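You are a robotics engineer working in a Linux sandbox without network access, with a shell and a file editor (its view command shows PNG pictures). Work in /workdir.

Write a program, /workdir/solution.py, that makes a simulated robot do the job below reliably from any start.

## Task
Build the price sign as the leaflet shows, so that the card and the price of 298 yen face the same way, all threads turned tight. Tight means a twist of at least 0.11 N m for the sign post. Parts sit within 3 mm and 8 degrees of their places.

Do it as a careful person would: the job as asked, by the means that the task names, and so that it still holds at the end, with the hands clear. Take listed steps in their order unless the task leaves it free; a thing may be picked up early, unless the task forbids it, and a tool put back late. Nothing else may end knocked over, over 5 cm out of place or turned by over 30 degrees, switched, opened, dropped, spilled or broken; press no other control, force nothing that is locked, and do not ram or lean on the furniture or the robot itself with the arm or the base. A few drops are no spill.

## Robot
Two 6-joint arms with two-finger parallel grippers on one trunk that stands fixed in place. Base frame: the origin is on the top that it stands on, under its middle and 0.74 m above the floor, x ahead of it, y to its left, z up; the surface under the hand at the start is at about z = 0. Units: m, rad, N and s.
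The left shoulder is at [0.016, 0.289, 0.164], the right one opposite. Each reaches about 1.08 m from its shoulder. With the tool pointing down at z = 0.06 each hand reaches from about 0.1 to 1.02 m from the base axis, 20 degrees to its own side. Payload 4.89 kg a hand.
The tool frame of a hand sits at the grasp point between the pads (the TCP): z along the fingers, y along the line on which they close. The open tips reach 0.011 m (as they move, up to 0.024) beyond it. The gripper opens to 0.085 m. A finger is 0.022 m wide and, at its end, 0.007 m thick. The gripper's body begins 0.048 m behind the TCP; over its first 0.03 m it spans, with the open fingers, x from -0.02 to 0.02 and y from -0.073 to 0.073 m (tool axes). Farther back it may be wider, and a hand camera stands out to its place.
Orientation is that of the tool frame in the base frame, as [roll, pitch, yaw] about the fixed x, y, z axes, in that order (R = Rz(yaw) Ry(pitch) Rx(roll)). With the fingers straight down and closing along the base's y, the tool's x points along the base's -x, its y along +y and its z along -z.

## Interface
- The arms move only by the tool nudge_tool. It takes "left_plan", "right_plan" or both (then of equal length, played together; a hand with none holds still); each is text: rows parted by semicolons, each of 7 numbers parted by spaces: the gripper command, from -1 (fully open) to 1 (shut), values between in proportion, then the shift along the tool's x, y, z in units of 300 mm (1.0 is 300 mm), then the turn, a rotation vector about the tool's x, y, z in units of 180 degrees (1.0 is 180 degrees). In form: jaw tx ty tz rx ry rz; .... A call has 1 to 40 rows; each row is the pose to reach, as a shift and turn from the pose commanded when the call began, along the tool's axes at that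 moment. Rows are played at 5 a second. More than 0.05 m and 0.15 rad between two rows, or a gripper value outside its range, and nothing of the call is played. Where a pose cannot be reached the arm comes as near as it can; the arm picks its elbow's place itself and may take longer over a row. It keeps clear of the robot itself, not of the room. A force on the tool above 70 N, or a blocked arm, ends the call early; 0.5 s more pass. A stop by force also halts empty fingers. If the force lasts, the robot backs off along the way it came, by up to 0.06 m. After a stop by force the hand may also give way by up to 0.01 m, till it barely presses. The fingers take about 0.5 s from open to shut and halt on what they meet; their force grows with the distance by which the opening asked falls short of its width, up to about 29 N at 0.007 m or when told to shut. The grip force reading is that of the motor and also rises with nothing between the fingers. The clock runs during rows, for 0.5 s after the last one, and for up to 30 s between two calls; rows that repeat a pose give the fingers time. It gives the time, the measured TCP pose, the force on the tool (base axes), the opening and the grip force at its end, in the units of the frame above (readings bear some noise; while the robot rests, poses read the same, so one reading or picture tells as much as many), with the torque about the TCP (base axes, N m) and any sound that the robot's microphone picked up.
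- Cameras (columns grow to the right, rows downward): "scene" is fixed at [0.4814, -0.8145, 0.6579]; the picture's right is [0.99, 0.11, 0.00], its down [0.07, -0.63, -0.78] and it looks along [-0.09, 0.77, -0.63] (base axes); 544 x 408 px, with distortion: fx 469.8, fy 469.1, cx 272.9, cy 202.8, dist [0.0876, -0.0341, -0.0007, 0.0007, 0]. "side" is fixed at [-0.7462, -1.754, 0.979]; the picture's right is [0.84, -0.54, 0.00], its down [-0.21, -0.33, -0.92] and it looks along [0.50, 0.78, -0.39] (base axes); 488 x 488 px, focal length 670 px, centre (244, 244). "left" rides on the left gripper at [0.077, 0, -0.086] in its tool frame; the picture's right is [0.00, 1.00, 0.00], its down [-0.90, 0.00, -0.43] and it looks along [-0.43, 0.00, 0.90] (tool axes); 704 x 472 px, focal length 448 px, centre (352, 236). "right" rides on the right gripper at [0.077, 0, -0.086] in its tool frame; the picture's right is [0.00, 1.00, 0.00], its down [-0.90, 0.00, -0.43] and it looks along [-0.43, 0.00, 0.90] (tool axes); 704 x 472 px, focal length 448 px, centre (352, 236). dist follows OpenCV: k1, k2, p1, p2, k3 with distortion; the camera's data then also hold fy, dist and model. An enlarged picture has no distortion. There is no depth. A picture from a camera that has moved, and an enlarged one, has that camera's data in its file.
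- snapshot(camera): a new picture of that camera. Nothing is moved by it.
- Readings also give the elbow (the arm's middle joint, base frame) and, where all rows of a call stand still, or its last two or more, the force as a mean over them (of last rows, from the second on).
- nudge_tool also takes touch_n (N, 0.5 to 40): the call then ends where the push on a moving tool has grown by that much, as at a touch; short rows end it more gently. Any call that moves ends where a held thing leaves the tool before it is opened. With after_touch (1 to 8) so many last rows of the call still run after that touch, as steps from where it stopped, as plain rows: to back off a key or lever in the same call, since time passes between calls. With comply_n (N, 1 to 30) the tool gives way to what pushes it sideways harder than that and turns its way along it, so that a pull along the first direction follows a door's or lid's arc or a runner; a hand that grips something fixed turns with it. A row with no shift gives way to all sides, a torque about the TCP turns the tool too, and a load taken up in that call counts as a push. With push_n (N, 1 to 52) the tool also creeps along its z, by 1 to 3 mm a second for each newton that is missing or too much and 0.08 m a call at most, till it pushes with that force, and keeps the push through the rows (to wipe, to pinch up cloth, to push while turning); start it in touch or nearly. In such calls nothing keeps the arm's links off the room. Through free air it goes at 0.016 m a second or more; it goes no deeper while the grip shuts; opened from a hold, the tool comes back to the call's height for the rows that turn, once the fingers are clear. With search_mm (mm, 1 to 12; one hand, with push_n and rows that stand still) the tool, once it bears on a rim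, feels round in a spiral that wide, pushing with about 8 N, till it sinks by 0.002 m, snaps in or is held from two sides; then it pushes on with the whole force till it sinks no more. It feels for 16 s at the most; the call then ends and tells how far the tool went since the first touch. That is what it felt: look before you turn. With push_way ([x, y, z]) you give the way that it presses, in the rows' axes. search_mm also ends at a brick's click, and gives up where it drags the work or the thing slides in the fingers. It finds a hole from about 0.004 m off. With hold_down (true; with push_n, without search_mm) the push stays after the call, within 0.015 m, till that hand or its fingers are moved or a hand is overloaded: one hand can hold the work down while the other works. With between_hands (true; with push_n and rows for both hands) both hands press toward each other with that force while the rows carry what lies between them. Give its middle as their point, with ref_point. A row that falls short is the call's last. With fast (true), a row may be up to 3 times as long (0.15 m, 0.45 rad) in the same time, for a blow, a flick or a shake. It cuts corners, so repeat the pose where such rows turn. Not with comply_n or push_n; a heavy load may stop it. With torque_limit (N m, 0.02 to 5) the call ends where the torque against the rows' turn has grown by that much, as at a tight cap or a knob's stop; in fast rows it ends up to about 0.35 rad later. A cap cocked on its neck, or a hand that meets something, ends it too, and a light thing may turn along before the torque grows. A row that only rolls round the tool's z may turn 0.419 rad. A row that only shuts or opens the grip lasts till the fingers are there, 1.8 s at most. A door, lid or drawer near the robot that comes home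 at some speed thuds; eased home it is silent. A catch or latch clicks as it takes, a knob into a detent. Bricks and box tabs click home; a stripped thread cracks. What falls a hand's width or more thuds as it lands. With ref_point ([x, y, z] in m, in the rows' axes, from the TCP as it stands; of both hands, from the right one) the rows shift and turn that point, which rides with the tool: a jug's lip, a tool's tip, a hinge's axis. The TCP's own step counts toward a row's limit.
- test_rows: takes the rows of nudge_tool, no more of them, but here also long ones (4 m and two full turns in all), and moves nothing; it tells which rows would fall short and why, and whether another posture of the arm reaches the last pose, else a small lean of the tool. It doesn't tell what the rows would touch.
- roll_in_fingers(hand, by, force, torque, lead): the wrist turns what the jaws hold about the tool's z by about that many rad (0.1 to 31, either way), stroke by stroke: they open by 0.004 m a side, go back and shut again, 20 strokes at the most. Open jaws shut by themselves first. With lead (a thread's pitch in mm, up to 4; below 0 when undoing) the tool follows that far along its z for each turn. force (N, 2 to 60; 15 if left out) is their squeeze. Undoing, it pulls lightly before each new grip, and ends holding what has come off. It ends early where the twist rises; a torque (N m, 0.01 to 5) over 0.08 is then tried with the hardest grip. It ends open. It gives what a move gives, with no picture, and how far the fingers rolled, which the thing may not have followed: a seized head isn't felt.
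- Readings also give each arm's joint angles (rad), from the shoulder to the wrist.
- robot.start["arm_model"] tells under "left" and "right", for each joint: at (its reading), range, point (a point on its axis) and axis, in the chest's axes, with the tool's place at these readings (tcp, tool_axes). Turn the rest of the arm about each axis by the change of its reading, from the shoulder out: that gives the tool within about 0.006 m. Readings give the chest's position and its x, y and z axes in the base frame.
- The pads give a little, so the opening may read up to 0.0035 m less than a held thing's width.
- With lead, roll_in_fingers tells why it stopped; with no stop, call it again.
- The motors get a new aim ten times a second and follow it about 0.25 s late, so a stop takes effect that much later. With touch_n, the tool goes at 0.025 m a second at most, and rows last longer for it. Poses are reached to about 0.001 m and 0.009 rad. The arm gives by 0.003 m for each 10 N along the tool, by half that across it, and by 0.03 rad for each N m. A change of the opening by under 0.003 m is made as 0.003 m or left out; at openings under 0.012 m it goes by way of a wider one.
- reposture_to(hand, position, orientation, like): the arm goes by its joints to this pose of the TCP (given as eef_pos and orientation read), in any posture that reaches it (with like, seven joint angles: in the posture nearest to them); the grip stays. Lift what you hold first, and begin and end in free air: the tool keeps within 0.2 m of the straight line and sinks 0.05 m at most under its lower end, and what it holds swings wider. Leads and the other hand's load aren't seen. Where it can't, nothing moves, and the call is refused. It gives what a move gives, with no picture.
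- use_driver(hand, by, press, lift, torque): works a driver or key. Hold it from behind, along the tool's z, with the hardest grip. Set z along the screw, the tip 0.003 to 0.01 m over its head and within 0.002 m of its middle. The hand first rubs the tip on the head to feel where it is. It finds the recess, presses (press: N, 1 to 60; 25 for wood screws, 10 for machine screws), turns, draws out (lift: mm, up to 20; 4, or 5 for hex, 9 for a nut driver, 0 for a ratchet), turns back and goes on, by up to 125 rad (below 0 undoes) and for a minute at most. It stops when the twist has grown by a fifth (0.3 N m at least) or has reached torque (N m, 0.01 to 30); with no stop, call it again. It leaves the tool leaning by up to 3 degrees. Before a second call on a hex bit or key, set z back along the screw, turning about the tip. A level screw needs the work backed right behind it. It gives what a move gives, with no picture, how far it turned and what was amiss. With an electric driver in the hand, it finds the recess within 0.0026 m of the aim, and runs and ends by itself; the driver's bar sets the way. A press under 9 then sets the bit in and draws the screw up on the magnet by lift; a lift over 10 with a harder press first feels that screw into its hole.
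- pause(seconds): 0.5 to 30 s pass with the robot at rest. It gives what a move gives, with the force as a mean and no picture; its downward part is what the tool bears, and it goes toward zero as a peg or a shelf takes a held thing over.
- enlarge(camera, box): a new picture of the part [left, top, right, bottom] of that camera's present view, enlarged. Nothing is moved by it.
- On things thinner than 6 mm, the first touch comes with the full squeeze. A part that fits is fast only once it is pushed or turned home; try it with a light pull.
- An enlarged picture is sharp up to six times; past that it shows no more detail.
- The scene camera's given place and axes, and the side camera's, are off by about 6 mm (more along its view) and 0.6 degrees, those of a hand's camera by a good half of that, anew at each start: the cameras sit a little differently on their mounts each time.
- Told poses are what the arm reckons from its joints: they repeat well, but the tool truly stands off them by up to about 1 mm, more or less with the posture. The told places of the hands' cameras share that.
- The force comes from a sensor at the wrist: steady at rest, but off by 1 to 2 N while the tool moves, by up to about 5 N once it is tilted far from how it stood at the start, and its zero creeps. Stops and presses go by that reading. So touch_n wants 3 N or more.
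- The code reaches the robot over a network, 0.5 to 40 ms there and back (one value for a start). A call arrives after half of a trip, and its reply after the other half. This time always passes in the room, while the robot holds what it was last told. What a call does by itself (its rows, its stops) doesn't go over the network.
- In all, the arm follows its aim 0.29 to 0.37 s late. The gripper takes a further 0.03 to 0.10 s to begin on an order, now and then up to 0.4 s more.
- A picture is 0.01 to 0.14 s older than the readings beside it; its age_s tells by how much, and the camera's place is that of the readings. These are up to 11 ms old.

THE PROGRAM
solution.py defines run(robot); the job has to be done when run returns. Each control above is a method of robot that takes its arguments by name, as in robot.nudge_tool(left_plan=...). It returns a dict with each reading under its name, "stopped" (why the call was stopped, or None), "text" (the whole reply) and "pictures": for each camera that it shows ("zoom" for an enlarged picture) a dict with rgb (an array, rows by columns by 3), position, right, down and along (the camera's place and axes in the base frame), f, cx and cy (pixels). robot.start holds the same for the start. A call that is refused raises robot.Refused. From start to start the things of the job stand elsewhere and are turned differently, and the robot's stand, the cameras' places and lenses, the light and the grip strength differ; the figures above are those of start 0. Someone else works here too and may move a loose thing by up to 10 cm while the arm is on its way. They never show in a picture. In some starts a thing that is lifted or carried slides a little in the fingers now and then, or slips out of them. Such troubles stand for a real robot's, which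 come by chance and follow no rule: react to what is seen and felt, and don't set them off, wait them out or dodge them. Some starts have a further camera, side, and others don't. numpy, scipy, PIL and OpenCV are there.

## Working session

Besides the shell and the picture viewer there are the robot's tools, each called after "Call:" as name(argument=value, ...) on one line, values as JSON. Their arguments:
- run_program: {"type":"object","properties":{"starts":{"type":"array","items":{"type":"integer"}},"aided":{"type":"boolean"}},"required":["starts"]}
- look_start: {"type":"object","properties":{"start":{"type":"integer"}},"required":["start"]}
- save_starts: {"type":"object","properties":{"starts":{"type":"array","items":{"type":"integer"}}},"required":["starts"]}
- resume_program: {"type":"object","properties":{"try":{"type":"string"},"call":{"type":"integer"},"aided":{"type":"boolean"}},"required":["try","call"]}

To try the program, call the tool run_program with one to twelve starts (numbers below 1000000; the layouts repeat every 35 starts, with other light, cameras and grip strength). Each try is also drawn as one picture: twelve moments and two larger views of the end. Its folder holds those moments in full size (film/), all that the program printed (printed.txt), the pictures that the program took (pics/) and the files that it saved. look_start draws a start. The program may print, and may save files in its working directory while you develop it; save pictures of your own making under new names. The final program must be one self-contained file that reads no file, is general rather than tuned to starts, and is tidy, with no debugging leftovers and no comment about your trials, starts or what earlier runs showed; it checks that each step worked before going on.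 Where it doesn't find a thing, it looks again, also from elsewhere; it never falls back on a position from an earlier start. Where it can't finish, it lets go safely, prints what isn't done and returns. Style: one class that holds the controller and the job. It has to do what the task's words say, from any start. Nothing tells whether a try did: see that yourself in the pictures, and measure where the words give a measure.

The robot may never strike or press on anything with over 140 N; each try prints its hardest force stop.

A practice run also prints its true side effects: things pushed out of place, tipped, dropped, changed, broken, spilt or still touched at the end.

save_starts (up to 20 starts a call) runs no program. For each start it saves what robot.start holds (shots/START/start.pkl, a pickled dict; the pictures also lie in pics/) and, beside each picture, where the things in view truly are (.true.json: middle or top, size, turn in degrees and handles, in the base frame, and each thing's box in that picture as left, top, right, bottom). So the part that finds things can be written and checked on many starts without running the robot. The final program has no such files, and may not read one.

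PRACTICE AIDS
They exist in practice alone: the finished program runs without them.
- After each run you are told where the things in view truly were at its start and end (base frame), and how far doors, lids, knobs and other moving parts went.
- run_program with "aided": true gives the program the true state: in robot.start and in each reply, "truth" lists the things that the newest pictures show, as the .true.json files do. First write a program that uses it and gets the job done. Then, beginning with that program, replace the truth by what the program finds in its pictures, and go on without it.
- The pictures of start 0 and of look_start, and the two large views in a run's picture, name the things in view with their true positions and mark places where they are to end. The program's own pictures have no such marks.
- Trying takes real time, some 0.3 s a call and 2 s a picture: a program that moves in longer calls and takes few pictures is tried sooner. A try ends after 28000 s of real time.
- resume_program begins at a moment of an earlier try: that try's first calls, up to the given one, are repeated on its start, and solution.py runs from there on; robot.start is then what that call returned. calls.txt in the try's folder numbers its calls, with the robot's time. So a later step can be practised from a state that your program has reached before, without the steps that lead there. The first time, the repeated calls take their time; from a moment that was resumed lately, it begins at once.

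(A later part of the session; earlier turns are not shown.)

Call:
run_program(starts=[360,361,362,363,364,365,366,367,368,369,370,371], aided=true)

```text
start 360: the program ran to its end; ended at 1116 s after 435 calls; force stops 0; side effects: none; picture: runs/048_start360/film.png
truly, at the start (base frame, m): spacer tube middle [0.4, -0.409, 0.026], turned -91.0 degrees; red end cap middle [0.147, -0.206, 0.013], turned -91.0 degrees; spacer tube middle [0.492, -0.477, 0.026], turned 24.0 degrees; red end cap middle [0.506, -0.272, 0.013], turned 16.0 degrees; black price rail middle [0.459, -0.054, 0.011], turned -83.0 degrees; red card rail middle [0.171, -0.094, 0.011], turned 31.0 degrees; yen tile middle [0.303, 0.29, 0.034], turned -98.0 degrees; eight tile middle [0.289, 0.191, 0.034], turned -98.0 degrees; two tile middle [0.282, 0.142, 0.034], turned -98.0 degrees; nine tile middle [0.275, 0.092, 0.034], turned -98.0 degrees; croquette card middle [0.488, 0.193, 0.051], turned -100.0 degrees; orange offer flag middle [0.33, -0.6, 0.033], turned 0.0 degrees; sign post middle [0.301, -0.354, 0.088], turned 92.0 degrees; sign post middle [0.304, -0.434, 0.088], turned 92.0 degrees; price sign leaflet middle [0.643, -0.203, 0.133], turned -91.0 degrees; card rack middle [0.489, 0.192, 0.01], turned -100.0 degrees
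truly, at the end (base frame, m): spacer tube middle [0.362, 0.016, 0.098], turned -34.0 degrees; red end cap middle [0.361, 0.017, 0.159], turned 48.0 degrees; spacer tube middle [0.351, -0.193, 0.098], turned 111.0 degrees; red end cap middle [0.351, -0.193, 0.159], turned -77.0 degrees; black price rail middle [0.356, -0.088, 0.061], turned -93.0 degrees; red card rail middle [0.357, -0.088, 0.135], turned 87.0 degrees; yen tile middle [0.352, -0.152, 0.084], turned -93.0 degrees; eight tile middle [0.355, -0.11, 0.084], turned -93.0 degrees; two tile middle [0.359, -0.024, 0.084], turned -93.0 degrees; nine tile middle [0.357, -0.067, 0.084], turned -93.0 degrees; croquette card middle [0.356, -0.088, 0.175], turned -93.0 degrees; orange offer flag middle [0.357, -0.088, 0.241], turned 87.0 degrees; sign post middle [0.362, 0.017, 0.086], turned 148.0 degrees; sign post middle [0.351, -0.193, 0.086], turned 57.0 degrees; tasting cup middle [0.344, -0.88, 0.025], turned 90.0 degrees; tasting cup middle [0.262, -0.88, 0.025], turned 90.0 degrees

start 361: the program ran to its end; ended at 1297 s after 482 calls; force stops 0; side effects: none; picture: runs/048_start361/film.png
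truly, at the start (base frame, m): spacer tube middle [0.463, -0.296, 0.026], turned 2.0 degrees; red end cap middle [0.354, -0.223, 0.013], turned -172.0 degrees; spacer tube middle [0.336, -0.296, 0.026], turned 31.0 degrees; red end cap middle [0.254, -0.345, 0.013], turned 51.0 degrees; black price rail middle [0.245, -0.009, 0.011], turned 72.0 degrees; red card rail middle [0.084, -0.2, 0.011], turned 12.0 degrees; yen tile middle [0.235, 0.368, 0.034], turned -93.0 degrees; eight tile middle [0.229, 0.268, 0.034], turned -93.0 degrees; two tile middle [0.226, 0.218, 0.034], turned -93.0 degrees; nine tile middle [0.223, 0.168, 0.034], turned -93.0 degrees; croquette card middle [0.516, 0.294, 0.051], turned -102.0 degrees; orange offer flag middle [0.134, -0.304, 0.033], turned 51.0 degrees; sign post middle [0.481, -0.12, 0.088], turned 87.0 degrees; sign post middle [0.477, -0.2, 0.088], turned 87.0 degrees; price sign leaflet middle [0.646, -0.112, 0.133], turned -88.0 degrees; peg block middle [0.479, -0.16, 0.012], turned -93.0 degrees
truly, at the end (base frame, m): spacer tube middle [0.361, -0.093, 0.098], turned 62.0 degrees; red end cap middle [0.359, 0.116, 0.159], turned 159.0 degrees; spacer tube middle [0.36, 0.116, 0.098], turned 91.0 degrees; red end cap middle [0.362, -0.093, 0.159], turned 79.0 degrees; black price rail middle [0.361, 0.012, 0.061], turned 91.0 degrees; red card rail middle [0.361, 0.011, 0.135], turned -89.0 degrees; yen tile middle [0.361, -0.053, 0.084], turned -90.0 degrees; eight tile middle [0.361, -0.009, 0.084], turned -89.0 degrees; two tile middle [0.36, 0.076, 0.084], turned -89.0 degrees; nine tile middle [0.36, 0.033, 0.084], turned -89.0 degrees; croquette card middle [0.362, 0.011, 0.175], turned -89.0 degrees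; orange offer flag middle [0.363, 0.011, 0.241], turned -89.0 degrees; sign post middle [0.36, 0.116, 0.086], turned 89.0 degrees; sign post middle [0.361, -0.094, 0.086], turned 10.0 degrees; tasting cup middle [0.344, -0.78, 0.025], turned 90.0 degrees; tasting cup middle [0.262, -0.78, 0.025], turned 90.0 degrees

start 362: the program ran to its end; ended at 1058 s after 421 calls; force stops 0; side effects: none; picture: runs/048_start362/film.png
truly, at the start (base frame, m): spacer tube middle [0.346, -0.322, 0.026], turned -18.0 degrees; red end cap middle [0.152, -0.267, 0.013], turned -3.0 degrees; spacer tube middle [0.386, -0.164, 0.026], turned 23.0 degrees; red end cap middle [0.447, -0.362, 0.013], turned 4.0 degrees; black price rail middle [0.269, -0.104, 0.011], turned 98.0 degrees; red card rail middle [0.165, -0.009, 0.011], turned -82.0 degrees; yen tile middle [0.303, 0.412, 0.034], turned -85.0 degrees; eight tile middle [0.312, 0.312, 0.034], turned -85.0 degrees; two tile middle [0.316, 0.263, 0.034], turned -85.0 degrees; nine tile middle [0.32, 0.213, 0.034], turned -85.0 degrees; croquette card middle [0.432, 0.298, 0.051], turned -103.0 degrees; orange offer flag middle [0.455, -0.472, 0.033], turned 6.0 degrees; sign post middle [0.471, -0.189, 0.088], turned 92.0 degrees; sign post middle [0.474, -0.269, 0.088], turned 92.0 degrees; price sign leaflet middle [0.64, -0.259, 0.133], turned -84.0 degrees; peg block middle [0.472, -0.229, 0.012], turned -88.0 degrees
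truly, at the end (base frame, m): spacer tube middle [0.36, -0.095, 0.098], turned 14.0 degrees; red end cap middle [0.36, 0.115, 0.159], turned 57.0 degrees; spacer tube middle [0.36, 0.115, 0.098], turned -7.0 degrees; red end cap middle [0.36, -0.095, 0.159], turned -25.0 degrees; black price rail middle [0.361, 0.01, 0.061], turned 90.0 degrees; red card rail middle [0.361, 0.01, 0.135], turned -90.0 degrees; yen tile middle [0.361, -0.054, 0.084], turned -90.0 degrees; eight tile middle [0.361, -0.011, 0.084], turned -90.0 degrees; two tile middle [0.36, 0.074, 0.084], turned -90.0 degrees; nine tile middle [0.361, 0.031, 0.084], turned -90.0 degrees; croquette card middle [0.36, 0.01, 0.175], turned -90.0 degrees; orange offer flag middle [0.36, 0.01, 0.241], turned 90.0 degrees; sign post middle [0.36, 0.115, 0.086], turned 121.0 degrees; sign post middle [0.36, -0.095, 0.086], turned 91.0 degrees; tasting cup middle [0.344, -0.78, 0.025], turned 90.0 degrees; tasting cup middle [0.262, -0.78, 0.025], turned 90.0 degrees

start 363: the program ran to its end; ended at 1046 s after 442 calls; force stops 1, the hardest at 70 N; side effects: none; picture: runs/048_start363/film.png
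truly, at the start (base frame, m): spacer tube middle [0.465, 0.072, 0.026], turned -172.0 degrees; red end cap middle [0.368, -0.191, 0.013], turned 17.0 degrees; spacer tube middle [0.343, -0.236, 0.026], turned 9.0 degrees; red end cap middle [0.239, -0.189, 0.013], turned 5.0 degrees; black price rail middle [0.125, 0.14, 0.011], turned 103.0 degrees; red card rail middle [0.046, -0.188, 0.011], turned 98.0 degrees; yen tile middle [0.338, 0.444, 0.034], turned -100.0 degrees; eight tile middle [0.32, 0.345, 0.034], turned -100.0 degrees; two tile middle [0.311, 0.296, 0.034], turned -100.0 degrees; nine tile middle [0.303, 0.247, 0.034], turned -100.0 degrees; croquette card middle [0.463, 0.261, 0.051], turned -72.0 degrees; orange offer flag middle [0.229, -0.3, 0.033], turned -178.0 degrees; sign post middle [0.433, -0.181, 0.088], turned 101.0 degrees; sign post middle [0.448, -0.26, 0.088], turned 101.0 degrees; price sign leaflet middle [0.64, -0.192, 0.133], turned -96.0 degrees; peg block middle [0.441, -0.221, 0.012], turned -79.0 degrees
truly, at the end (base frame, m): spacer tube middle [0.359, 0.115, 0.098], turned 159.0 degrees; red end cap middle [0.359, 0.115, 0.159], turned 15.0 degrees; spacer tube middle [0.36, -0.096, 0.098], turned 11.0 degrees; red end cap middle [0.36, -0.095, 0.159], turned -24.0 degrees; black price rail middle [0.36, 0.01, 0.061], turned 90.0 degrees; red card rail middle [0.36, 0.01, 0.135], turned 90.0 degrees; yen tile middle [0.359, -0.054, 0.084], turned -90.0 degrees; eight tile middle [0.359, -0.012, 0.084], turned -90.0 degrees; two tile middle [0.359, 0.074, 0.084], turned -90.0 degrees; nine tile middle [0.36, 0.032, 0.084], turned -90.0 degrees; croquette card middle [0.36, 0.009, 0.175], turned -90.0 degrees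; orange offer flag middle [0.36, 0.01, 0.241], turned 90.0 degrees; sign post middle [0.359, 0.115, 0.086], turned 124.0 degrees; sign post middle [0.36, -0.095, 0.086], turned 90.0 degrees; tasting cup middle [0.344, -0.78, 0.025], turned 90.0 degrees; tasting cup middle [0.262, -0.78, 0.025], turned 90.0 degrees

start 364: the program ran to its end; ended at 1182 s after 441 calls; force stops 0; side effects: none; picture: runs/048_start364/film.png
truly, at the start (base frame, m): spacer tube middle [0.265, -0.031, 0.026], turned -109.0 degrees; red end cap middle [0.364, -0.256, 0.013], turned -112.0 degrees; spacer tube middle [0.48, -0.011, 0.026], turned -16.0 degrees; red end cap middle [0.315, -0.497, 0.013], turned -90.0 degrees; black price rail middle [0.11, 0.218, 0.011], turned -124.0 degrees; red card rail middle [0.288, -0.343, 0.011], turned -86.0 degrees; yen tile middle [0.268, 0.344, 0.034], turned -88.0 degrees; eight tile middle [0.272, 0.244, 0.034], turned -88.0 degrees; two tile middle [0.273, 0.194, 0.034], turned -88.0 degrees; nine tile middle [0.275, 0.144, 0.034], turned -88.0 degrees; croquette card middle [0.357, 0.305, 0.051], turned -90.0 degrees; orange offer flag middle [0.412, -0.388, 0.033], turned 55.0 degrees; sign post middle [0.439, -0.218, 0.088], turned 104.0 degrees; sign post middle [0.458, -0.296, 0.088], turned 104.0 degrees; price sign leaflet middle [0.642, -0.189, 0.133], turned -90.0 degrees; peg block middle [0.449, -0.257, 0.012], turned -76.0 degrees
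truly, at the end (base frame, m): spacer tube middle [0.36, -0.095, 0.098], turned -77.0 degrees; red end cap middle [0.36, 0.115, 0.159], turned 75.0 degrees; spacer tube middle [0.36, 0.116, 0.098], turned 14.0 degrees; red end cap middle [0.36, -0.094, 0.159], turned 60.0 degrees; black price rail middle [0.36, 0.01, 0.061], turned -90.0 degrees; red card rail middle [0.36, 0.011, 0.135], turned -90.0 degrees; yen tile middle [0.36, -0.055, 0.084], turned -90.0 degrees; eight tile middle [0.36, -0.012, 0.084], turned -90.0 degrees; two tile middle [0.36, 0.074, 0.084], turned -90.0 degrees; nine tile middle [0.36, 0.031, 0.084], turned -90.0 degrees; croquette card middle [0.36, 0.011, 0.175], turned -90.0 degrees; orange offer flag middle [0.359, 0.011, 0.241], turned 90.0 degrees; sign post middle [0.36, 0.115, 0.086], turned 121.0 degrees; sign post middle [0.36, -0.095, 0.086], turned 89.0 degrees; tasting cup middle [0.344, -0.78, 0.025], turned 90.0 degrees; tasting cup middle [0.262, -0.78, 0.025], turned 90.0 degrees

start 365: the program ran to its end; ended at 1110 s after 466 calls; force stops 0; side effects: none; picture: runs/048_start365/film.png
truly, at the start (base frame, m): spacer tube middle [0.361, -0.338, 0.026], turned 159.0 degrees; red end cap middle [0.498, -0.169, 0.013], turned -116.0 degrees; spacer tube middle [0.507, 0.141, 0.026], turned 116.0 degrees; red end cap middle [0.234, -0.382, 0.013], turned -90.0 degrees; black price rail middle [0.196, 0.231, 0.011], turned -57.0 degrees; red card rail middle [0.203, -0.144, 0.011], turned 172.0 degrees; yen tile middle [0.34, 0.531, 0.034], turned -98.0 degrees; eight tile middle [0.326, 0.432, 0.034], turned -98.0 degrees; two tile middle [0.319, 0.382, 0.034], turned -98.0 degrees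; nine tile middle [0.312, 0.333, 0.034], turned -98.0 degrees; croquette card middle [0.529, 0.37, 0.051], turned -70.0 degrees; orange offer flag middle [0.422, -0.271, 0.033], turned -166.0 degrees; sign post middle [0.429, -0.116, 0.088], turned 86.0 degrees; sign post middle [0.423, -0.196, 0.088], turned 86.0 degrees; price sign leaflet middle [0.642, -0.15, 0.133], turned -86.0 degrees; card rack middle [0.53, 0.37, 0.01], turned -70.0 degrees
truly, at the end (base frame, m): spacer tube middle [0.36, 0.005, 0.098], turned -170.0 degrees; red end cap middle [0.359, 0.215, 0.159], turned 129.0 degrees; spacer tube middle [0.359, 0.215, 0.098], turned 87.0 degrees; red end cap middle [0.36, 0.006, 0.159], turned -60.0 degrees; black price rail middle [0.359, 0.11, 0.061], turned -90.0 degrees; red card rail middle [0.36, 0.111, 0.135], turned 90.0 degrees; yen tile middle [0.36, 0.045, 0.084], turned -90.0 degrees; eight tile middle [0.359, 0.089, 0.084], turned -90.0 degrees; two tile middle [0.359, 0.174, 0.084], turned -90.0 degrees; nine tile middle [0.359, 0.131, 0.084], turned -90.0 degrees; croquette card middle [0.36, 0.111, 0.175], turned -90.0 degrees; orange offer flag middle [0.36, 0.11, 0.241], turned -90.0 degrees; sign post middle [0.359, 0.215, 0.086], turned 121.0 degrees; sign post middle [0.36, 0.005, 0.086], turned 89.0 degrees; tasting cup middle [0.344, -0.68, 0.025], turned 90.0 degrees; clay teapot middle [0.193, -0.807, 0.032], turned 0.0 degrees

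start 366: the program ran to its end; ended at 1138 s after 437 calls; force stops 0; side effects: none; picture: runs/048_start366/film.png
truly, at the start (base frame, m): spacer tube middle [0.519, -0.328, 0.026], turned -165.0 degrees; red end cap middle [0.224, -0.478, 0.013], turned -58.0 degrees; spacer tube middle [0.286, -0.095, 0.026], turned 107.0 degrees; red end cap middle [0.271, -0.261, 0.013], turned 117.0 degrees; black price rail middle [0.211, 0.025, 0.011], turned -101.0 degrees; red card rail middle [0.198, -0.247, 0.011], turned 102.0 degrees; yen tile middle [0.306, 0.295, 0.034], turned -83.0 degrees; eight tile middle [0.319, 0.195, 0.034], turned -83.0 degrees; two tile middle [0.325, 0.146, 0.034], turned -83.0 degrees; nine tile middle [0.331, 0.096, 0.034], turned -83.0 degrees; croquette card middle [0.468, 0.202, 0.051], turned -95.0 degrees; orange offer flag middle [0.168, -0.515, 0.033], turned -92.0 degrees; sign post middle [0.443, -0.357, 0.088], turned 72.0 degrees; sign post middle [0.418, -0.433, 0.088], turned 72.0 degrees; price sign leaflet middle [0.652, -0.294, 0.133], turned -88.0 degrees; card rack middle [0.469, 0.201, 0.01], turned -95.0 degrees
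truly, at the end (base frame, m): spacer tube middle [0.354, -0.194, 0.098], turned 135.0 degrees; red end cap middle [0.226, -0.042, 0.011], turned -83.0 degrees; spacer tube middle [0.358, 0.015, 0.098], turned 105.0 degrees; red end cap middle [0.358, 0.016, 0.159], turned 175.0 degrees; black price rail middle [0.356, -0.089, 0.061], turned -91.0 degrees; red card rail middle [0.356, -0.09, 0.135], turned 89.0 degrees; yen tile middle [0.354, -0.154, 0.084], turned -91.0 degrees; eight tile middle [0.355, -0.111, 0.084], turned -91.0 degrees; two tile middle [0.357, -0.025, 0.084], turned -92.0 degrees; nine tile middle [0.356, -0.068, 0.084], turned -91.0 degrees; croquette card middle [0.356, -0.09, 0.175], turned -91.0 degrees; orange offer flag middle [0.355, -0.09, 0.241], turned 89.0 degrees; sign post middle [0.358, 0.016, 0.086], turned 119.0 degrees; sign post middle [0.354, -0.194, 0.086], turned 118.0 degrees; tasting cup middle [0.344, -0.88, 0.025], turned 90.0 degrees; tasting cup middle [0.262, -0.88, 0.025], turned 90.0 degrees

start 367: the program ran to its end; ended at 1057 s after 423 calls; force stops 0; side effects: none; picture: runs/048_start367/film.png
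truly, at the start (base frame, m): spacer tube middle [0.046, -0.086, 0.026], turned 167.0 degrees; red end cap middle [0.177, -0.182, 0.013], turned 68.0 degrees; spacer tube middle [0.293, -0.286, 0.026], turned 174.0 degrees; red end cap middle [0.288, -0.065, 0.013], turned -127.0 degrees; black price rail middle [0.054, 0.213, 0.011], turned -39.0 degrees; red card rail middle [0.215, -0.003, 0.011], turned 100.0 degrees; yen tile middle [0.291, 0.49, 0.034], turned -96.0 degrees; eight tile middle [0.281, 0.391, 0.034], turned -96.0 degrees; two tile middle [0.276, 0.341, 0.034], turned -96.0 degrees; nine tile middle [0.271, 0.291, 0.034], turned -96.0 degrees; croquette card middle [0.492, 0.357, 0.051], turned -89.0 degrees; orange offer flag middle [0.095, -0.276, 0.033], turned -87.0 degrees; sign post middle [0.405, -0.084, 0.088], turned 74.0 degrees; sign post middle [0.383, -0.16, 0.088], turned 74.0 degrees; price sign leaflet middle [0.586, -0.061, 0.133], turned -98.0 degrees; card rack middle [0.493, 0.357, 0.01], turned -89.0 degrees
truly, at the end (base frame, m): spacer tube middle [0.309, 0.215, 0.098], turned 166.0 degrees; red end cap middle [0.307, 0.005, 0.159], turned -172.0 degrees; spacer tube middle [0.307, 0.004, 0.098], turned -131.0 degrees; red end cap middle [0.309, 0.215, 0.159], turned -67.0 degrees; black price rail middle [0.308, 0.11, 0.061], turned -91.0 degrees; red card rail middle [0.308, 0.109, 0.135], turned 89.0 degrees; yen tile middle [0.307, 0.045, 0.084], turned -92.0 degrees; eight tile middle [0.308, 0.089, 0.084], turned -91.0 degrees; two tile middle [0.309, 0.174, 0.084], turned -91.0 degrees; nine tile middle [0.308, 0.131, 0.084], turned -90.0 degrees; croquette card middle [0.308, 0.11, 0.175], turned -91.0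 degrees; orange offer flag middle [0.308, 0.11, 0.241], turned 89.0 degrees; sign post middle [0.309, 0.214, 0.086], turned 89.0 degrees; sign post middle [0.307, 0.004, 0.086], turned 90.0 degrees; tasting cup middle [0.294, -0.68, 0.025], turned 90.0 degrees; tasting cup middle [0.376, -0.68, 0.025], turned 90.0 degrees

start 368: the program ran to its end; ended at 1122 s after 438 calls; force stops 0; side effects: none; picture: runs/048_start368/film.png
truly, at the start (base frame, m): spacer tube middle [0.486, -0.385, 0.026], turned -108.0 degrees; red end cap middle [0.382, -0.251, 0.013], turned -144.0 degrees; spacer tube middle [0.353, -0.173, 0.026], turned 53.0 degrees; red end cap middle [0.15, -0.294, 0.013], turned -5.0 degrees; black price rail middle [0.181, 0.18, 0.011], turned -116.0 degrees; red card rail middle [0.217, -0.147, 0.011], turned 119.0 degrees; yen tile middle [0.339, 0.438, 0.034], turned -95.0 degrees; eight tile middle [0.33, 0.338, 0.034], turned -95.0 degrees; two tile middle [0.326, 0.289, 0.034], turned -95.0 degrees; nine tile middle [0.322, 0.239, 0.034], turned -95.0 degrees; croquette card middle [0.496, 0.26, 0.051], turned -117.0 degrees; orange offer flag middle [0.388, -0.505, 0.033], turned -148.0 degrees; sign post middle [0.468, -0.207, 0.088], turned 83.0 degrees; sign post middle [0.458, -0.286, 0.088], turned 83.0 degrees; price sign leaflet middle [0.635, -0.141, 0.133], turned -96.0 degrees; peg block middle [0.463, -0.246, 0.012], turned -97.0 degrees
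truly, at the end (base frame, m): spacer tube middle [0.36, -0.095, 0.098], turned -137.0 degrees; red end cap middle [0.359, 0.114, 0.159], turned -55.0 degrees; spacer tube middle [0.359, 0.115, 0.098], turned 53.0 degrees; red end cap middle [0.359, -0.095, 0.159], turned 152.0 degrees; black price rail middle [0.36, 0.01, 0.061], turned -90.0 degrees; red card rail middle [0.36, 0.009, 0.135], turned 90.0 degrees; yen tile middle [0.36, -0.055, 0.084], turned -90.0 degrees; eight tile middle [0.36, -0.012, 0.084], turned -90.0 degrees; two tile middle [0.36, 0.074, 0.084], turned -90.0 degrees; nine tile middle [0.36, 0.031, 0.084], turned -90.0 degrees; croquette card middle [0.359, 0.009, 0.175], turned -90.0 degrees; orange offer flag middle [0.36, 0.009, 0.241], turned -90.0 degrees; sign post middle [0.359, 0.115, 0.086], turned 90.0 degrees; sign post middle [0.359, -0.095, 0.086], turned 60.0 degrees; tasting cup middle [0.344, -0.78, 0.025], turned 90.0 degrees; tasting cup middle [0.262, -0.78, 0.025], turned 90.0 degrees

start 369: the program ran to its end; ended at 1122 s after 462 calls; force stops 0; side effects: none; picture: runs/048_start369/film.png
truly, at the start (base frame, m): spacer tube middle [0.204, -0.088, 0.026], turned -2.0 degrees; red end cap middle [0.525, -0.053, 0.013], turned -177.0 degrees; spacer tube middle [0.149, -0.302, 0.026], turned -34.0 degrees; red end cap middle [0.321, -0.238, 0.013], turned 28.0 degrees; black price rail middle [0.191, 0.078, 0.011], turned 80.0 degrees; red card rail middle [0.268, 0.033, 0.011], turned -88.0 degrees; yen tile middle [0.265, 0.523, 0.034], turned -67.0 degrees; eight tile middle [0.303, 0.43, 0.034], turned -67.0 degrees; two tile middle [0.323, 0.384, 0.034], turned -67.0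 degrees; nine tile middle [0.342, 0.338, 0.034], turned -67.0 degrees; croquette card middle [0.503, 0.419, 0.051], turned -81.0 degrees; orange offer flag middle [0.253, -0.279, 0.033], turned 15.0 degrees; sign post middle [0.404, -0.11, 0.088], turned 108.0 degrees; sign post middle [0.429, -0.186, 0.088], turned 108.0 degrees; price sign leaflet middle [0.651, -0.097, 0.133], turned -89.0 degrees; card rack middle [0.504, 0.42, 0.01], turned -81.0 degrees
truly, at the end (base frame, m): spacer tube middle [0.359, 0.215, 0.098], turned -1.0 degrees; red end cap middle [0.359, 0.215, 0.159], turned -118.0 degrees; spacer tube middle [0.359, 0.006, 0.098], turned -33.0 degrees; red end cap middle [0.358, 0.005, 0.159], turned -33.0 degrees; black price rail middle [0.359, 0.111, 0.061], turned 90.0 degrees; red card rail middle [0.359, 0.11, 0.135], turned -90.0 degrees; yen tile middle [0.359, 0.046, 0.084], turned -90.0 degrees; eight tile middle [0.359, 0.09, 0.084], turned -90.0 degrees; two tile middle [0.359, 0.175, 0.084], turned -90.0 degrees; nine tile middle [0.359, 0.132, 0.084], turned -89.0 degrees; croquette card middle [0.359, 0.111, 0.175], turned -90.0 degrees; orange offer flag middle [0.36, 0.111, 0.241], turned -90.0 degrees; sign post middle [0.359, 0.215, 0.086], turned 150.0 degrees; sign post middle [0.358, 0.005, 0.086], turned 120.0 degrees; tasting cup middle [0.344, -0.68, 0.025], turned 90.0 degrees; clay teapot middle [0.193, -0.807, 0.032], turned 0.0 degrees

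start 370: the program ran to its end; ended at 1061 s after 422 calls; force stops 0; side effects: none; picture: runs/048_start370/film.png
truly, at the start (base frame, m): spacer tube middle [0.401, -0.127, 0.026], turned -150.0 degrees; red end cap middle [0.235, -0.185, 0.013], turned 26.0 degrees; spacer tube middle [0.322, -0.187, 0.026], turned -103.0 degrees; red end cap middle [0.306, -0.375, 0.013], turned 11.0 degrees; black price rail middle [0.181, 0.06, 0.011], turned 108.0 degrees; red card rail middle [0.464, 0.102, 0.011], turned -89.0 degrees; yen tile middle [0.286, 0.446, 0.034], turned -81.0 degrees; eight tile middle [0.301, 0.348, 0.034], turned -81.0 degrees; two tile middle [0.309, 0.298, 0.034], turned -81.0 degrees; nine tile middle [0.317, 0.249, 0.034], turned -81.0 degrees; croquette card middle [0.417, 0.352, 0.051], turned -105.0 degrees; orange offer flag middle [0.283, -0.312, 0.033], turned 96.0 degrees; sign post middle [0.487, -0.128, 0.088], turned 92.0 degrees; sign post middle [0.49, -0.208, 0.088], turned 92.0 degrees; price sign leaflet middle [0.64, -0.195, 0.133], turned -91.0 degrees; card rack middle [0.419, 0.352, 0.01], turned -105.0 degrees
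truly, at the end (base frame, m): spacer tube middle [0.359, 0.168, 0.098], turned -150.0 degrees; red end cap middle [0.359, 0.167, 0.159], turned 51.0 degrees; spacer tube middle [0.36, -0.042, 0.098], turned -104.0 degrees; red end cap middle [0.359, -0.042, 0.159], turned -18.0 degrees; black price rail middle [0.36, 0.063, 0.061], turned 90.0 degrees; red card rail middle [0.359, 0.062, 0.135], turned -90.0 degrees; yen tile middle [0.36, -0.001, 0.084], turned -90.0 degrees; eight tile middle [0.36, 0.042, 0.084], turned -90.0 degrees; two tile middle [0.36, 0.128, 0.084], turned -90.0 degrees; nine tile middle [0.36, 0.084, 0.084], turned -89.0 degrees; croquette card middle [0.359, 0.062, 0.175], turned -90.0 degrees; orange offer flag middle [0.36, 0.063, 0.241], turned -89.0 degrees; sign post middle [0.359, 0.168, 0.086], turned 89.0 degrees; sign post middle [0.36, -0.042, 0.086], turned 121.0 degrees; tasting cup middle [0.344, -0.73, 0.025], turned 90.0 degrees; tasting cup middle [0.262, -0.73, 0.025], turned 90.0 degrees

start 371: the program ran to its end; ended at 1621 s after 615 calls; force stops 0; side effects: none; picture: runs/048_start371/film.png
truly, at the start (base frame, m): spacer tube middle [0.387, -0.502, 0.026], turned 98.0 degrees; red end cap middle [0.317, -0.153, 0.013], turned -6.0 degrees; spacer tube middle [0.254, -0.151, 0.026], turned 158.0 degrees; red end cap middle [0.283, -0.314, 0.013], turned -80.0 degrees; black price rail middle [0.244, 0.077, 0.011], turned -91.0 degrees; red card rail middle [0.178, 0.084, 0.011], turned -82.0 degrees; yen tile middle [0.346, 0.404, 0.034], turned -96.0 degrees; eight tile middle [0.336, 0.304, 0.034], turned -96.0 degrees; two tile middle [0.331, 0.254, 0.034], turned -96.0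 degrees; nine tile middle [0.326, 0.205, 0.034], turned -96.0 degrees; croquette card middle [0.489, 0.328, 0.051], turned -93.0 degrees; orange offer flag middle [0.179, -0.411, 0.033], turned -119.0 degrees; sign post middle [0.423, -0.266, 0.088], turned 104.0 degrees; sign post middle [0.442, -0.344, 0.088], turned 104.0 degrees; price sign leaflet middle [0.627, -0.167, 0.133], turned -99.0 degrees; peg block middle [0.432, -0.305, 0.012], turned -76.0 degrees
truly, at the end (base frame, m): spacer tube middle [0.359, -0.095, 0.098], turned -171.0 degrees; red end cap middle [0.36, 0.115, 0.159], turned 57.0 degrees; spacer tube middle [0.359, 0.115, 0.098], turned 159.0 degrees; red end cap middle [0.359, -0.095, 0.159], turned 11.0 degrees; black price rail middle [0.359, 0.011, 0.061], turned -90.0 degrees; red card rail middle [0.359, 0.01, 0.135], turned -90.0 degrees; yen tile middle [0.359, -0.054, 0.084], turned -90.0 degrees; eight tile middle [0.359, -0.011, 0.084], turned -90.0 degrees; two tile middle [0.359, 0.076, 0.084], turned -90.0 degrees; nine tile middle [0.36, 0.032, 0.084], turned -90.0 degrees; croquette card middle [0.36, 0.009, 0.175], turned -90.0 degrees; orange offer flag middle [0.361, 0.009, 0.241], turned 90.0 degrees; sign post middle [0.36, 0.115, 0.086], turned 121.0 degrees; sign post middle [0.359, -0.095, 0.086], turned 150.0 degrees; tasting cup middle [0.344, -0.78, 0.025], turned 90.0 degrees; tasting cup middle [0.262, -0.78, 0.025], turned 90.0 degrees
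```

```bash
cd /workdir; for r in runs/048_*; do echo == $r; grep -E "TROUBLE|tight |STOP.*force|FAIL|FELT|INSERT|align NO" $r/log.txt | cut -c1-150; done; echo; sed -n '/REMOVING/,$p' runs/048_start366/log.txt | grep -E "REMOV|INSP|align|BUILT" | cut -c1-150
```

```text
== runs/048_start360
257 c98 v22   tight right z0.04 n17 13 20 20 25 17 12 29 28
408 c145 v27   tight right z0.02 n8 10 9 19 22 23 20 27 31
610 c231 v47   FELT [-3.0 0.8 -13.5] 
960 c389 v87 TROUBLE flag: the cap is no longer in its place
1076 c418 v95   FELT [-1.1 2.6 -10.9] 
== runs/048_start361
233 c79 v22   tight left z0.27 n8 13 13 16 13 17 18 43 36
250 c87 v24 TROUBLE post: the left arm did not get there (stopped in row 15 (left hand): the held thing left the tool; the commanded pose is now the m
341 c106 v30 TROUBLE post: the left arm did not get there (stopped in row 6 (left hand): the held thing left the tool; the commanded pose is now the m
577 c181 v42   tight left z0.27 n11 10 15 16 17 20 23 31 35
699 c232 v54   FELT [-1.0 -1.7 -13.3]  it sank and bears again, or is held from two sides; the comm
735 c249 v58   FELT [0.2 -1.9 -15.8]  it sank and bears again, or is held from two sides; the comm
1007 c366 v86   FELT [-0.4 1.5 -10.8]  it sank and bears again, or is held from two sides; the comm
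1223 c455 v107 TROUBLE flag: the cap is no longer in its place
== runs/048_start362
237 c85 v22   tight left z0.11 n11 17 15 18 20 23 18 32 41
394 c136 v27   tight left z0.08 n10 17 16 11 18 25 23 24 25
507 c187 v39   FELT [1.0 0.6 -14.2]  it sank and bears again, or is held from two sides; the comm
548 c204 v43   FELT [-1.5 -0.1 -13.4]  it sank and bears again, or is held from two sides; the comm
589 c221 v47   FELT [1.7 -0.4 -13.4]  it sank and bears again, or is held from two sides; the comm
985 c393 v92 TROUBLE flag: the cap is no longer in its place
== runs/048_start363
218 c75 v22   tight left z-0.02 n6 14 21 20 20 26 25
411 c157 v28   tight left z0.22 n18 17 10 8 6 -11 -1 6 7 | z-0.12 n2 38 37
422 c163 v30   STOP stopped in row 1 (left hand): the force on the tool passed its limit at 70 N (the readings are from after the 
959 c407 v89 TROUBLE flag: the cap is no longer in its place
1014 c427 v95   FELT [-1.2 1.0 -10.8]  it sank and bears again, or is held from two sides; the comm
== runs/048_start364
233 c83 v22   tight left z-0.03 n10 18 14 22 26 19 19 29 29
392 c138 v27   tight left z-0.04 n12 15 13 18 17 18 21 29 37
489 c174 v35   FELT [0.0 -1.7 -13.2] : it sank and bears again, or is held from two sides; the com
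563 c210 v43   FELT [-1.5 -3.5 -15.9]  it sank and bears again, or is held from two sides; the comm
566 c213 v44 TROUBLE tile 8: the tile 8 did not stay in its place
699 c241 v53   FELT [-0.1 -2.2 -14.1] : it sank and bears again, or is held from two sides; the com
1068 c404 v93 TROUBLE flag: the cap is no longer in its place
== runs/048_start365
245 c97 v22   tight left z-0.09 n17 27 23 15 19 17 18 24 34
447 c181 v28   tight left z-0.12 n18 22 23 12 7 12 11 18 19 | z-0.21 n3 19 26 28
572 c231 v40   FELT [-0.9 -1.8 -13.8]  it sank and bears again, or is held from two sides; the comm
644 c264 v48   FELT [-0.8 -1.5 -13.4]  it sank and bears again, or is held from two sides; the comm
1018 c430 v90 TROUBLE flag: the cap is no longer in its place
== runs/048_start366
251 c88 v22   tight right z-0.11 n11 19 16 13 15 10 8 24 26
403 c140 v27   tight right z-0.14 n11 14 13 9 10 17 10 27 36
492 c177 v35   FELT [0.2 0.2 -13.8] : it sank and bears again, or is held from two sides; the com
530 c194 v39   FELT [0.5 -1.1 -15.1] : it sank and bears again, or is held from two sides; the com
613 c231 v47   FELT [-0.3 0.0 -14.4]  it sank and bears again, or is held from two sides; the comm
806 c307 v68   FELT [-3.7 0.9 -33.5] 
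810 c310 v69 TROUBLE red rail: the red rail did not stay in its place
948 c359 v83   INSERT FAILED
== runs/048_start367
224 c77 v22   tight left z0.16 n7 22 15 29 14 15 25 32
368 c127 v27   tight left z-0.14 n10 17 6 12 18 17 17 34 27
520 c187 v39   FELT [-1.8 0.0 -13.5]  it sank and bears again, or is held from two sides; the comm
602 c220 v47   FELT [-2.4 -1.1 -13.6] 
747 c283 v61   FELT [0.1 -1.5 -32.9] : it sank and bears again, or is held from two sides; the com
965 c386 v86 TROUBLE flag: the cap is no longer in its place
== runs/048_start368
235 c85 v22   tight left z-0.06 n11 11 13 14 12 1 22 27 31
390 c134 v27   tight left z0.02 n9 12 11 23 19 25 24 26 31
588 c219 v47   FELT [1.4 -0.3 -13.6]  it sank and bears again, or is held from two sides; the comm
643 c245 v54 TROUBLE tube: the left arm did not get there (stopped in row 6 (left hand): the held thing left the tool; the commanded pose is now the m
977 c378 v86   FELT [1.0 0.4 -0.5] 
981 c381 v87   INSERT FAILED
1042 c404 v94 TROUBLE flag: the cap is no longer in its place
== runs/048_start369
228 c87 v22   tight left z-0.03 n12 17 19 21 18 19 16 27 28
428 c173 v28   tight left z0.13 n18 9 4 2 3 2 -3 13 4 | z0.02 n4 22 22 29 25
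511 c207 v36   FELT [-0.3 0.0 -14.4]  it sank and bears again, or is held from two sides; the comm
546 c224 v40   FELT [0.3 -2.0 -13.9]  it sank and bears again, or is held from two sides; the comm
589 c241 v44   FELT [-0.5 2.5 -13.1]  it sank and bears again, or is held from two sides; the comm
821 c341 v70   FELT [-0.8 -0.6 -11.5] : it sank and bears again, or is held from two sides; the com
1013 c424 v90 TROUBLE flag: the cap is no longer in its place
== runs/048_start370
223 c75 v22   tight left z0.13 n6 11 16 17 11 34 49
381 c136 v27   tight left z0.08 n15 16 17 18 29 17 21 33 37
479 c170 v35   FELT [0.4 4.0 -13.5] 
514 c187 v39   FELT [-0.4 -2.2 -13.2]  it sank and bears again, or is held from two sides; the comm
555 c204 v43   FELT [1.5 1.5 -13.5]  it sank and bears again, or is held from two sides; the comm
972 c386 v90 TROUBLE flag: the cap is no longer in its place
== runs/048_start371
232 c81 v22   tight left z-0.10 n9 4 3 12 16 22 23 25 32
453 c181 v28   tight right z0.13 n18 11 13 17 14 1 9 4 5 | z-0.01 n10 8 4 4 7 14 16 28 30
470 c189 v30 TROUBLE black rail: the right arm did not get there (stopped in row 7 (right hand): the held thing left the tool; the commanded pose is n
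611 c236 v41   FELT [-0.8 1.7 -13.9] : it sank and bears again, or is held from two sides; the com
820 c334 v65 TROUBLE red rail: the right arm did not get there (stopped in row 7 (right hand): the held thing left the tool; the commanded pose is now
950 c373 v78 TROUBLE red rail: the right arm did not get there (stopped in row 6 (right hand): the held thing left the tool; the commanded pose is now
1320 c512 v117 TROUBLE flag: the right arm did not get there (out of reach)
1356 c521 v121   align NO 0.58/148 [0.3 0.1 1.2] true-est [-0.1 0.5 0.5] tilt 0
1364 c523 v122 TROUBLE flag: the cap is no longer in its place
1467 c560 v134 TROUBLE flag: the right arm did not get there (stopped in row 30 (right hand): the held thing left the tool; the commanded pose is now 

1032 c394 v91 REMOVING cap
1118 c433 v99 INSPECT 5
1129 c435 v100   align ok 0.80/222 [-1.7 0.3 1.2] true-est [-1.6 -1.1 0.5] tilt 0
1129 c435 v100   INSP red rail ok 0.91/77 [-0.3 1.0 0.1] true-est [-1.4 -0.7 0.8] tilt 0
1129 c435 v100   INSP cap ok 1.00/33 [-0.1 0.2 -1.3] true-est [0.6 2.4 0.0] tilt 0
1129 c435 v100   INSP cap ok 0.46/34 [-0.8 -0.9 0.4] true-est [104.3 184.2 0.0] tilt 0
1129 c435 v100   INSP card ok 0.97/156 [0.7 -0.0 0.0] true-est [-0.6 -1.1 0.0] tilt 0
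1129 c435 v100   INSP flag ok 0.71/121 [-1.3 0.3 -0.0] true-est [0.6 2.1 0.5] tilt 0
1138 c437 v100 BUILT The sign is built.
```

```bash
cd /workdir; for p in 027 028 029 041 044 046 047 048; do echo $p runs $(ls -d runs/${p}_* | wc -l) felt $(cat runs/${p}_*/log.txt | grep -c FELT) seats $(cat runs/${p}_*/log.txt | grep -c "SEAT "); done; sed -n '/^4[5-9][0-9] /,/^560 /p' runs/048_start370/log.txt | cut -c1-130 | head -40; echo; sed -n '/^411 /,/^470 /p' runs/048_start363/log.txt | cut -c1-200 | head -12
```

```text
027 runs 10 felt 27 seats 98
028 runs 12 felt 68 seats 129
029 runs 12 felt 51 seats 122
041 runs 5 felt 20 seats 60
044 runs 5 felt 15 seats 68
046 runs 4 felt 14 seats 60
047 runs 3 felt 8 seats 45
048 runs 12 felt 31 seats 179
453 c165 v35   load 0.98/48 [-0.1 0.1] 0.0deg true-est [-0.5 -0.1 0.0] tilt 0
453 c165 v35   confirm foot ok 0.56/115 w0.92 doubt [0.1 0.1] [0.1 -0.1] true-est [0.0 -0.2 0.5] tilt 0
460 c169 v35   lowered 5 left 13.5 
479 c170 v35   FELT [0.4 4.0 -13.5] 
482 c173 v36   SEAT tile 2 ok 0.94/26 [-2.2 -1.3 0.1] true-est [-2.8 -1.0 0.0] tilt 1
482 c173 v36 grasp tile 9 left tilt 0 w5 lean 0 gap 0.008 direct
487 c175 v37   look ok 0.88/43 0.97/54 0.91/43 [0.8 0.9] true-est [0.1 0.2 -0.0] tilt 0
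489 c177 v38   look ok 0.97/54 0.94/54 0.96/43 [0.1 0.2] true-est [0.0 0.0 0.0] tilt 0
500 c182 v39   load 0.97/48 [-0.0 0.0] 0.0deg true-est [-0.4 0.2 -0.1] tilt 0
500 c182 v39   confirm foot ok 1.00/54 w1.00 doubt [0.1 0.1] [-3.5 -0.1] true-est [1.5 -0.0 0.5] tilt 0
508 c186 v39   lowered 5 left 13.3 
514 c187 v39   FELT [-0.4 -2.2 -13.2]  it sank and bears again, or is held from two sides; the comm
517 c190 v40   SEAT tile 9 ok 0.98/40 [2.7 -0.2 0.0] true-est [2.9 0.0 0.0] tilt 1
517 c190 v40 grasp tile 8 left tilt 0 w5 lean 0 gap 0.008 direct
526 c192 v41   look ok 0.59/34 0.00/34 0.70/34 [0.8 1.4] true-est [0.0 0.6 0.0] tilt 0
528 c194 v42   look ok 0.98/48 0.93/38 0.85/35 [-0.1 0.5] true-est [0.1 0.1 0.0] tilt 0
541 c199 v43   load 0.97/46 [0.1 -2.4] -0.0deg true-est [-0.3 -0.7 0.6] tilt 0
541 c199 v43   confirm foot ok 1.00/54 w1.00 doubt [0.1 0.1] [2.7 -0.3] true-est [-1.2 0.2 0.5] tilt 0
548 c203 v43   lowered 5 left 15.8 
555 c204 v43   FELT [1.5 1.5 -13.5]  it sank and bears again, or is held from two sides; the comm
556 c205 v43   lowered 10 left 2.3 
559 c208 v44   SEAT tile 8 ok 1.00/27 [-1.6 0.5 -0.0] true-est [-1.6 0.2 0.0] tilt 0
559 c208 v44 grasp tile yen left tilt 0 w5 lean 0 gap 0.001 direct
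565 c210 v45   look ok 1.00/43 0.98/54 1.00/43 [1.2 1.2] true-est [0.2 -0.3 -0.0] tilt 0
567 c212 v46   look ok 1.00/51 0.98/51 0.96/51 [-0.2 0.1] true-est [0.4 -0.5 -0.0] tilt 0
580 c217 v47   load 0.93/46 [0.1 0.5] -0.0deg true-est [-0.4 -0.2 -0.7] tilt 0
580 c217 v47   confirm foot ok 0.64/114 w0.95 doubt [0.1 0.1] [-1.1 0.0] true-est [-0.1 0.2 0.5] tilt 0
589 c221 v47   lowered 5 left -0.2 
592 c224 v48   SEAT tile yen ok 1.00/21 [-0.3 0.3 0.0] true-est [-0.3 -0.1 0.0] tilt 0
592 c224 v48 grasp tube left tilt 12 w22 lean 12 gap 0.010 direct
601 c226 v49   look ok 0.79/56 [-0.6 0.1] true-est [-0.1 -0.0 0.0] tilt 0
604 c228 v50   look ok 0.84/56 [-0.1 -0.1] true-est [-0.0 0.1 0.0] tilt 0
614 c233 v51   load 0.72/52 [-0.1 -0.0] 0.0deg true-est [-0.2 -0.5 -0.5] tilt 0
614 c233 v51   confirm foot ok 1.00/99 w0.97 doubt [0.1 0.2] [-0.1 0.2] true-est [-0.1 -0.0 0.5] tilt 0
626 c237 v51   lowered 5 left 0.3 
629 c240 v52   SEAT tube ok 0.97/43 [-0.4 0.4 1.5] true-est [-0.0 0.1 0.0] tilt 0
629 c240 v52 grasp tube left tilt 12 w22 lean 12 gap 0.033 direct
636 c242 v53   look ok 0.75/56 [-0.7 -0.1] true-est [0.6 0.1 0.0] tilt 0
638 c244 v54   look ok 0.88/56 [0.1 -0.1] true-est [0.5 0.2 0.0] tilt 0
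648 c249 v55   load 0.82/48 [0.1 -0.1] -0.0deg true-est [0.4 -0.1 -0.0] tilt 1

411 c157 v28   tight left z0.22 n18 17 10 8 6 -11 -1 6 7 | z-0.12 n2 38 37
411 c157 v28 grasp black rail left tilt 0 w17 lean 0 gap 0.025 direct
416 c159 v29   look ok 0.94/96 [-1.2 0.6] true-est [1.4 1.0 0.0] tilt 0
419 c161 v30   look ok 1.00/66 [-0.5 0.4] true-est [1.9 0.6 0.0] tilt 0
422 c163 v30   STOP stopped in row 1 (left hand): the force on the tool passed its limit at 70 N (the readings are from after the 
429 c166 v31   load 0.94/36 [0.3 -0.7] 0.2deg true-est [1.1 0.4 0.8] tilt 0
429 c166 v31   confirm foot ok 1.00/128 w0.97 doubt [0.1 0.1] [1.0 -0.2] true-est [-0.7 1.7 0.5] tilt 0
441 c169 v32   side 0.65/115 [2.1 -0.5] -0.2deg true-est [-1.0 1.1 0.4] tilt 0
463 c174 v32   lowered 5 left -0.5 
466 c177 v33   SEAT black rail ok 0.92/32 [0.3 0.3 -2.4] true-est [-0.7 0.7 0.0] tilt 0
466 c177 v33 grasp tile 2 left tilt 0 w5 lean 0 gap 0.008 direct
475 c179 v34   look ok 0.92/40 0.92/40 0.92/40 [0.4 2.1] true-est [-1.0 -0.7 -0.0] tilt 0
```

```bash
cd /workdir; cat dev/x_diag.py | cut -c1-220; ls runs/045*; cut -c1-250 runs/045*/printed.txt | head -30; grep -n "^16[1-4]" runs/048_start363/calls.txt | cut -c1-330; echo; sed -n '/^1[23][0-9][0-9] /p' runs/048_start371/log.txt | grep -v sight | cut -c1-330 | sed -n '1,40p' | grep -E -B6 -A3 "FOLLOW"
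```

```text
class Diag(Resumed):
    def build(self):
        self.restore(); card = self.the('card'); card.is_read = True; self.place(card, self.upended(card)); self.todo = []; self.left = 0
        try: self.only(self.steps[-2])
        except Finished: pass
        for hand in HANDS: self.park(hand)
Logged = Diag
calls.txt
d_left.png
d_scene.png
film
film.png
pics
printed.txt
solution.py
start 588.0 L [0.2441 0.1042 0.0276] F [0.1 0.1 0.8] T [-0.03  0.03  0.  ] w 0.0361 g 0.1 None
shut 589.1 L [0.2439 0.1043 0.0277] F [-0.2  0.3  0.3] T [-0.12  0.02 -0.02] w 0.0168 g 22.4 stopped in row 1 (left hand): the force on the tool passed its limit at 70 N (the readings are from after the stop); the commanded pose is now the mea
pause 590.6 L [0.2439 0.1043 0.0277] F [0.2 0.  0.7] T [0.   0.03 0.  ] w 0.0168 g 23.3 None
[('black price rail', [0.244, 0.104, 0.011], 0)]
161:161 418.6 s snapshot
162:162 421.4 s nudge_tool
163:163 422.2 s nudge_tool
164:164 424.0 s nudge_tool

1281 c494 v114 REMOVING cap
1281 c494 v114 grasp cap right tilt 0 w22 lean 0 gap 0.004 direct
1284 c496 v115   look ok 1.00/30 0.83/19 [0.1 -0.0] true-est [0.0 -1.3 0.0] tilt 0
1286 c498 v116   look ok 1.00/29 0.74/31 [0.1 -0.3] true-est [-0.1 -1.0 0.0] tilt 0
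1310 c507 v116 grasp flag right tilt 36 w4 lean 36 gap -0.018 direct
1317 c509 v117   look ok 1.00/84 [-0.7 1.8] true-est [-0.2 0.3 0.5] tilt 0
1320 c512 v117   FOLLOW [182.1 -404.8 76.7] z [-0.28 -0.51 -0.81] at [186.4 -398.1 87.2] ['take', 'take', 'take', 'approach'] TEXT clock: 1320.3 left_eef_pos: [0.323, 0.7494, 0.4188] left_orientation: [-3.141, -0.004, -2.245] left_ft_force: [0.6, -1.2, 0.2] left_torque: [0.16, 0.06, -0.02] left_grip_width: 0.0853 left_grip_force
1320 c512 v117 TROUBLE flag: the right arm did not get there (out of reach)
1322 c513 v117 SEEK flag
1335 c517 v119 SOUGHT flag [ 0.179 -0.411  0.   ] -> [ 0.179 -0.41  -0.   ] up 1.00 on None true-est [0.5 0.6 0.5] tilt 0
```

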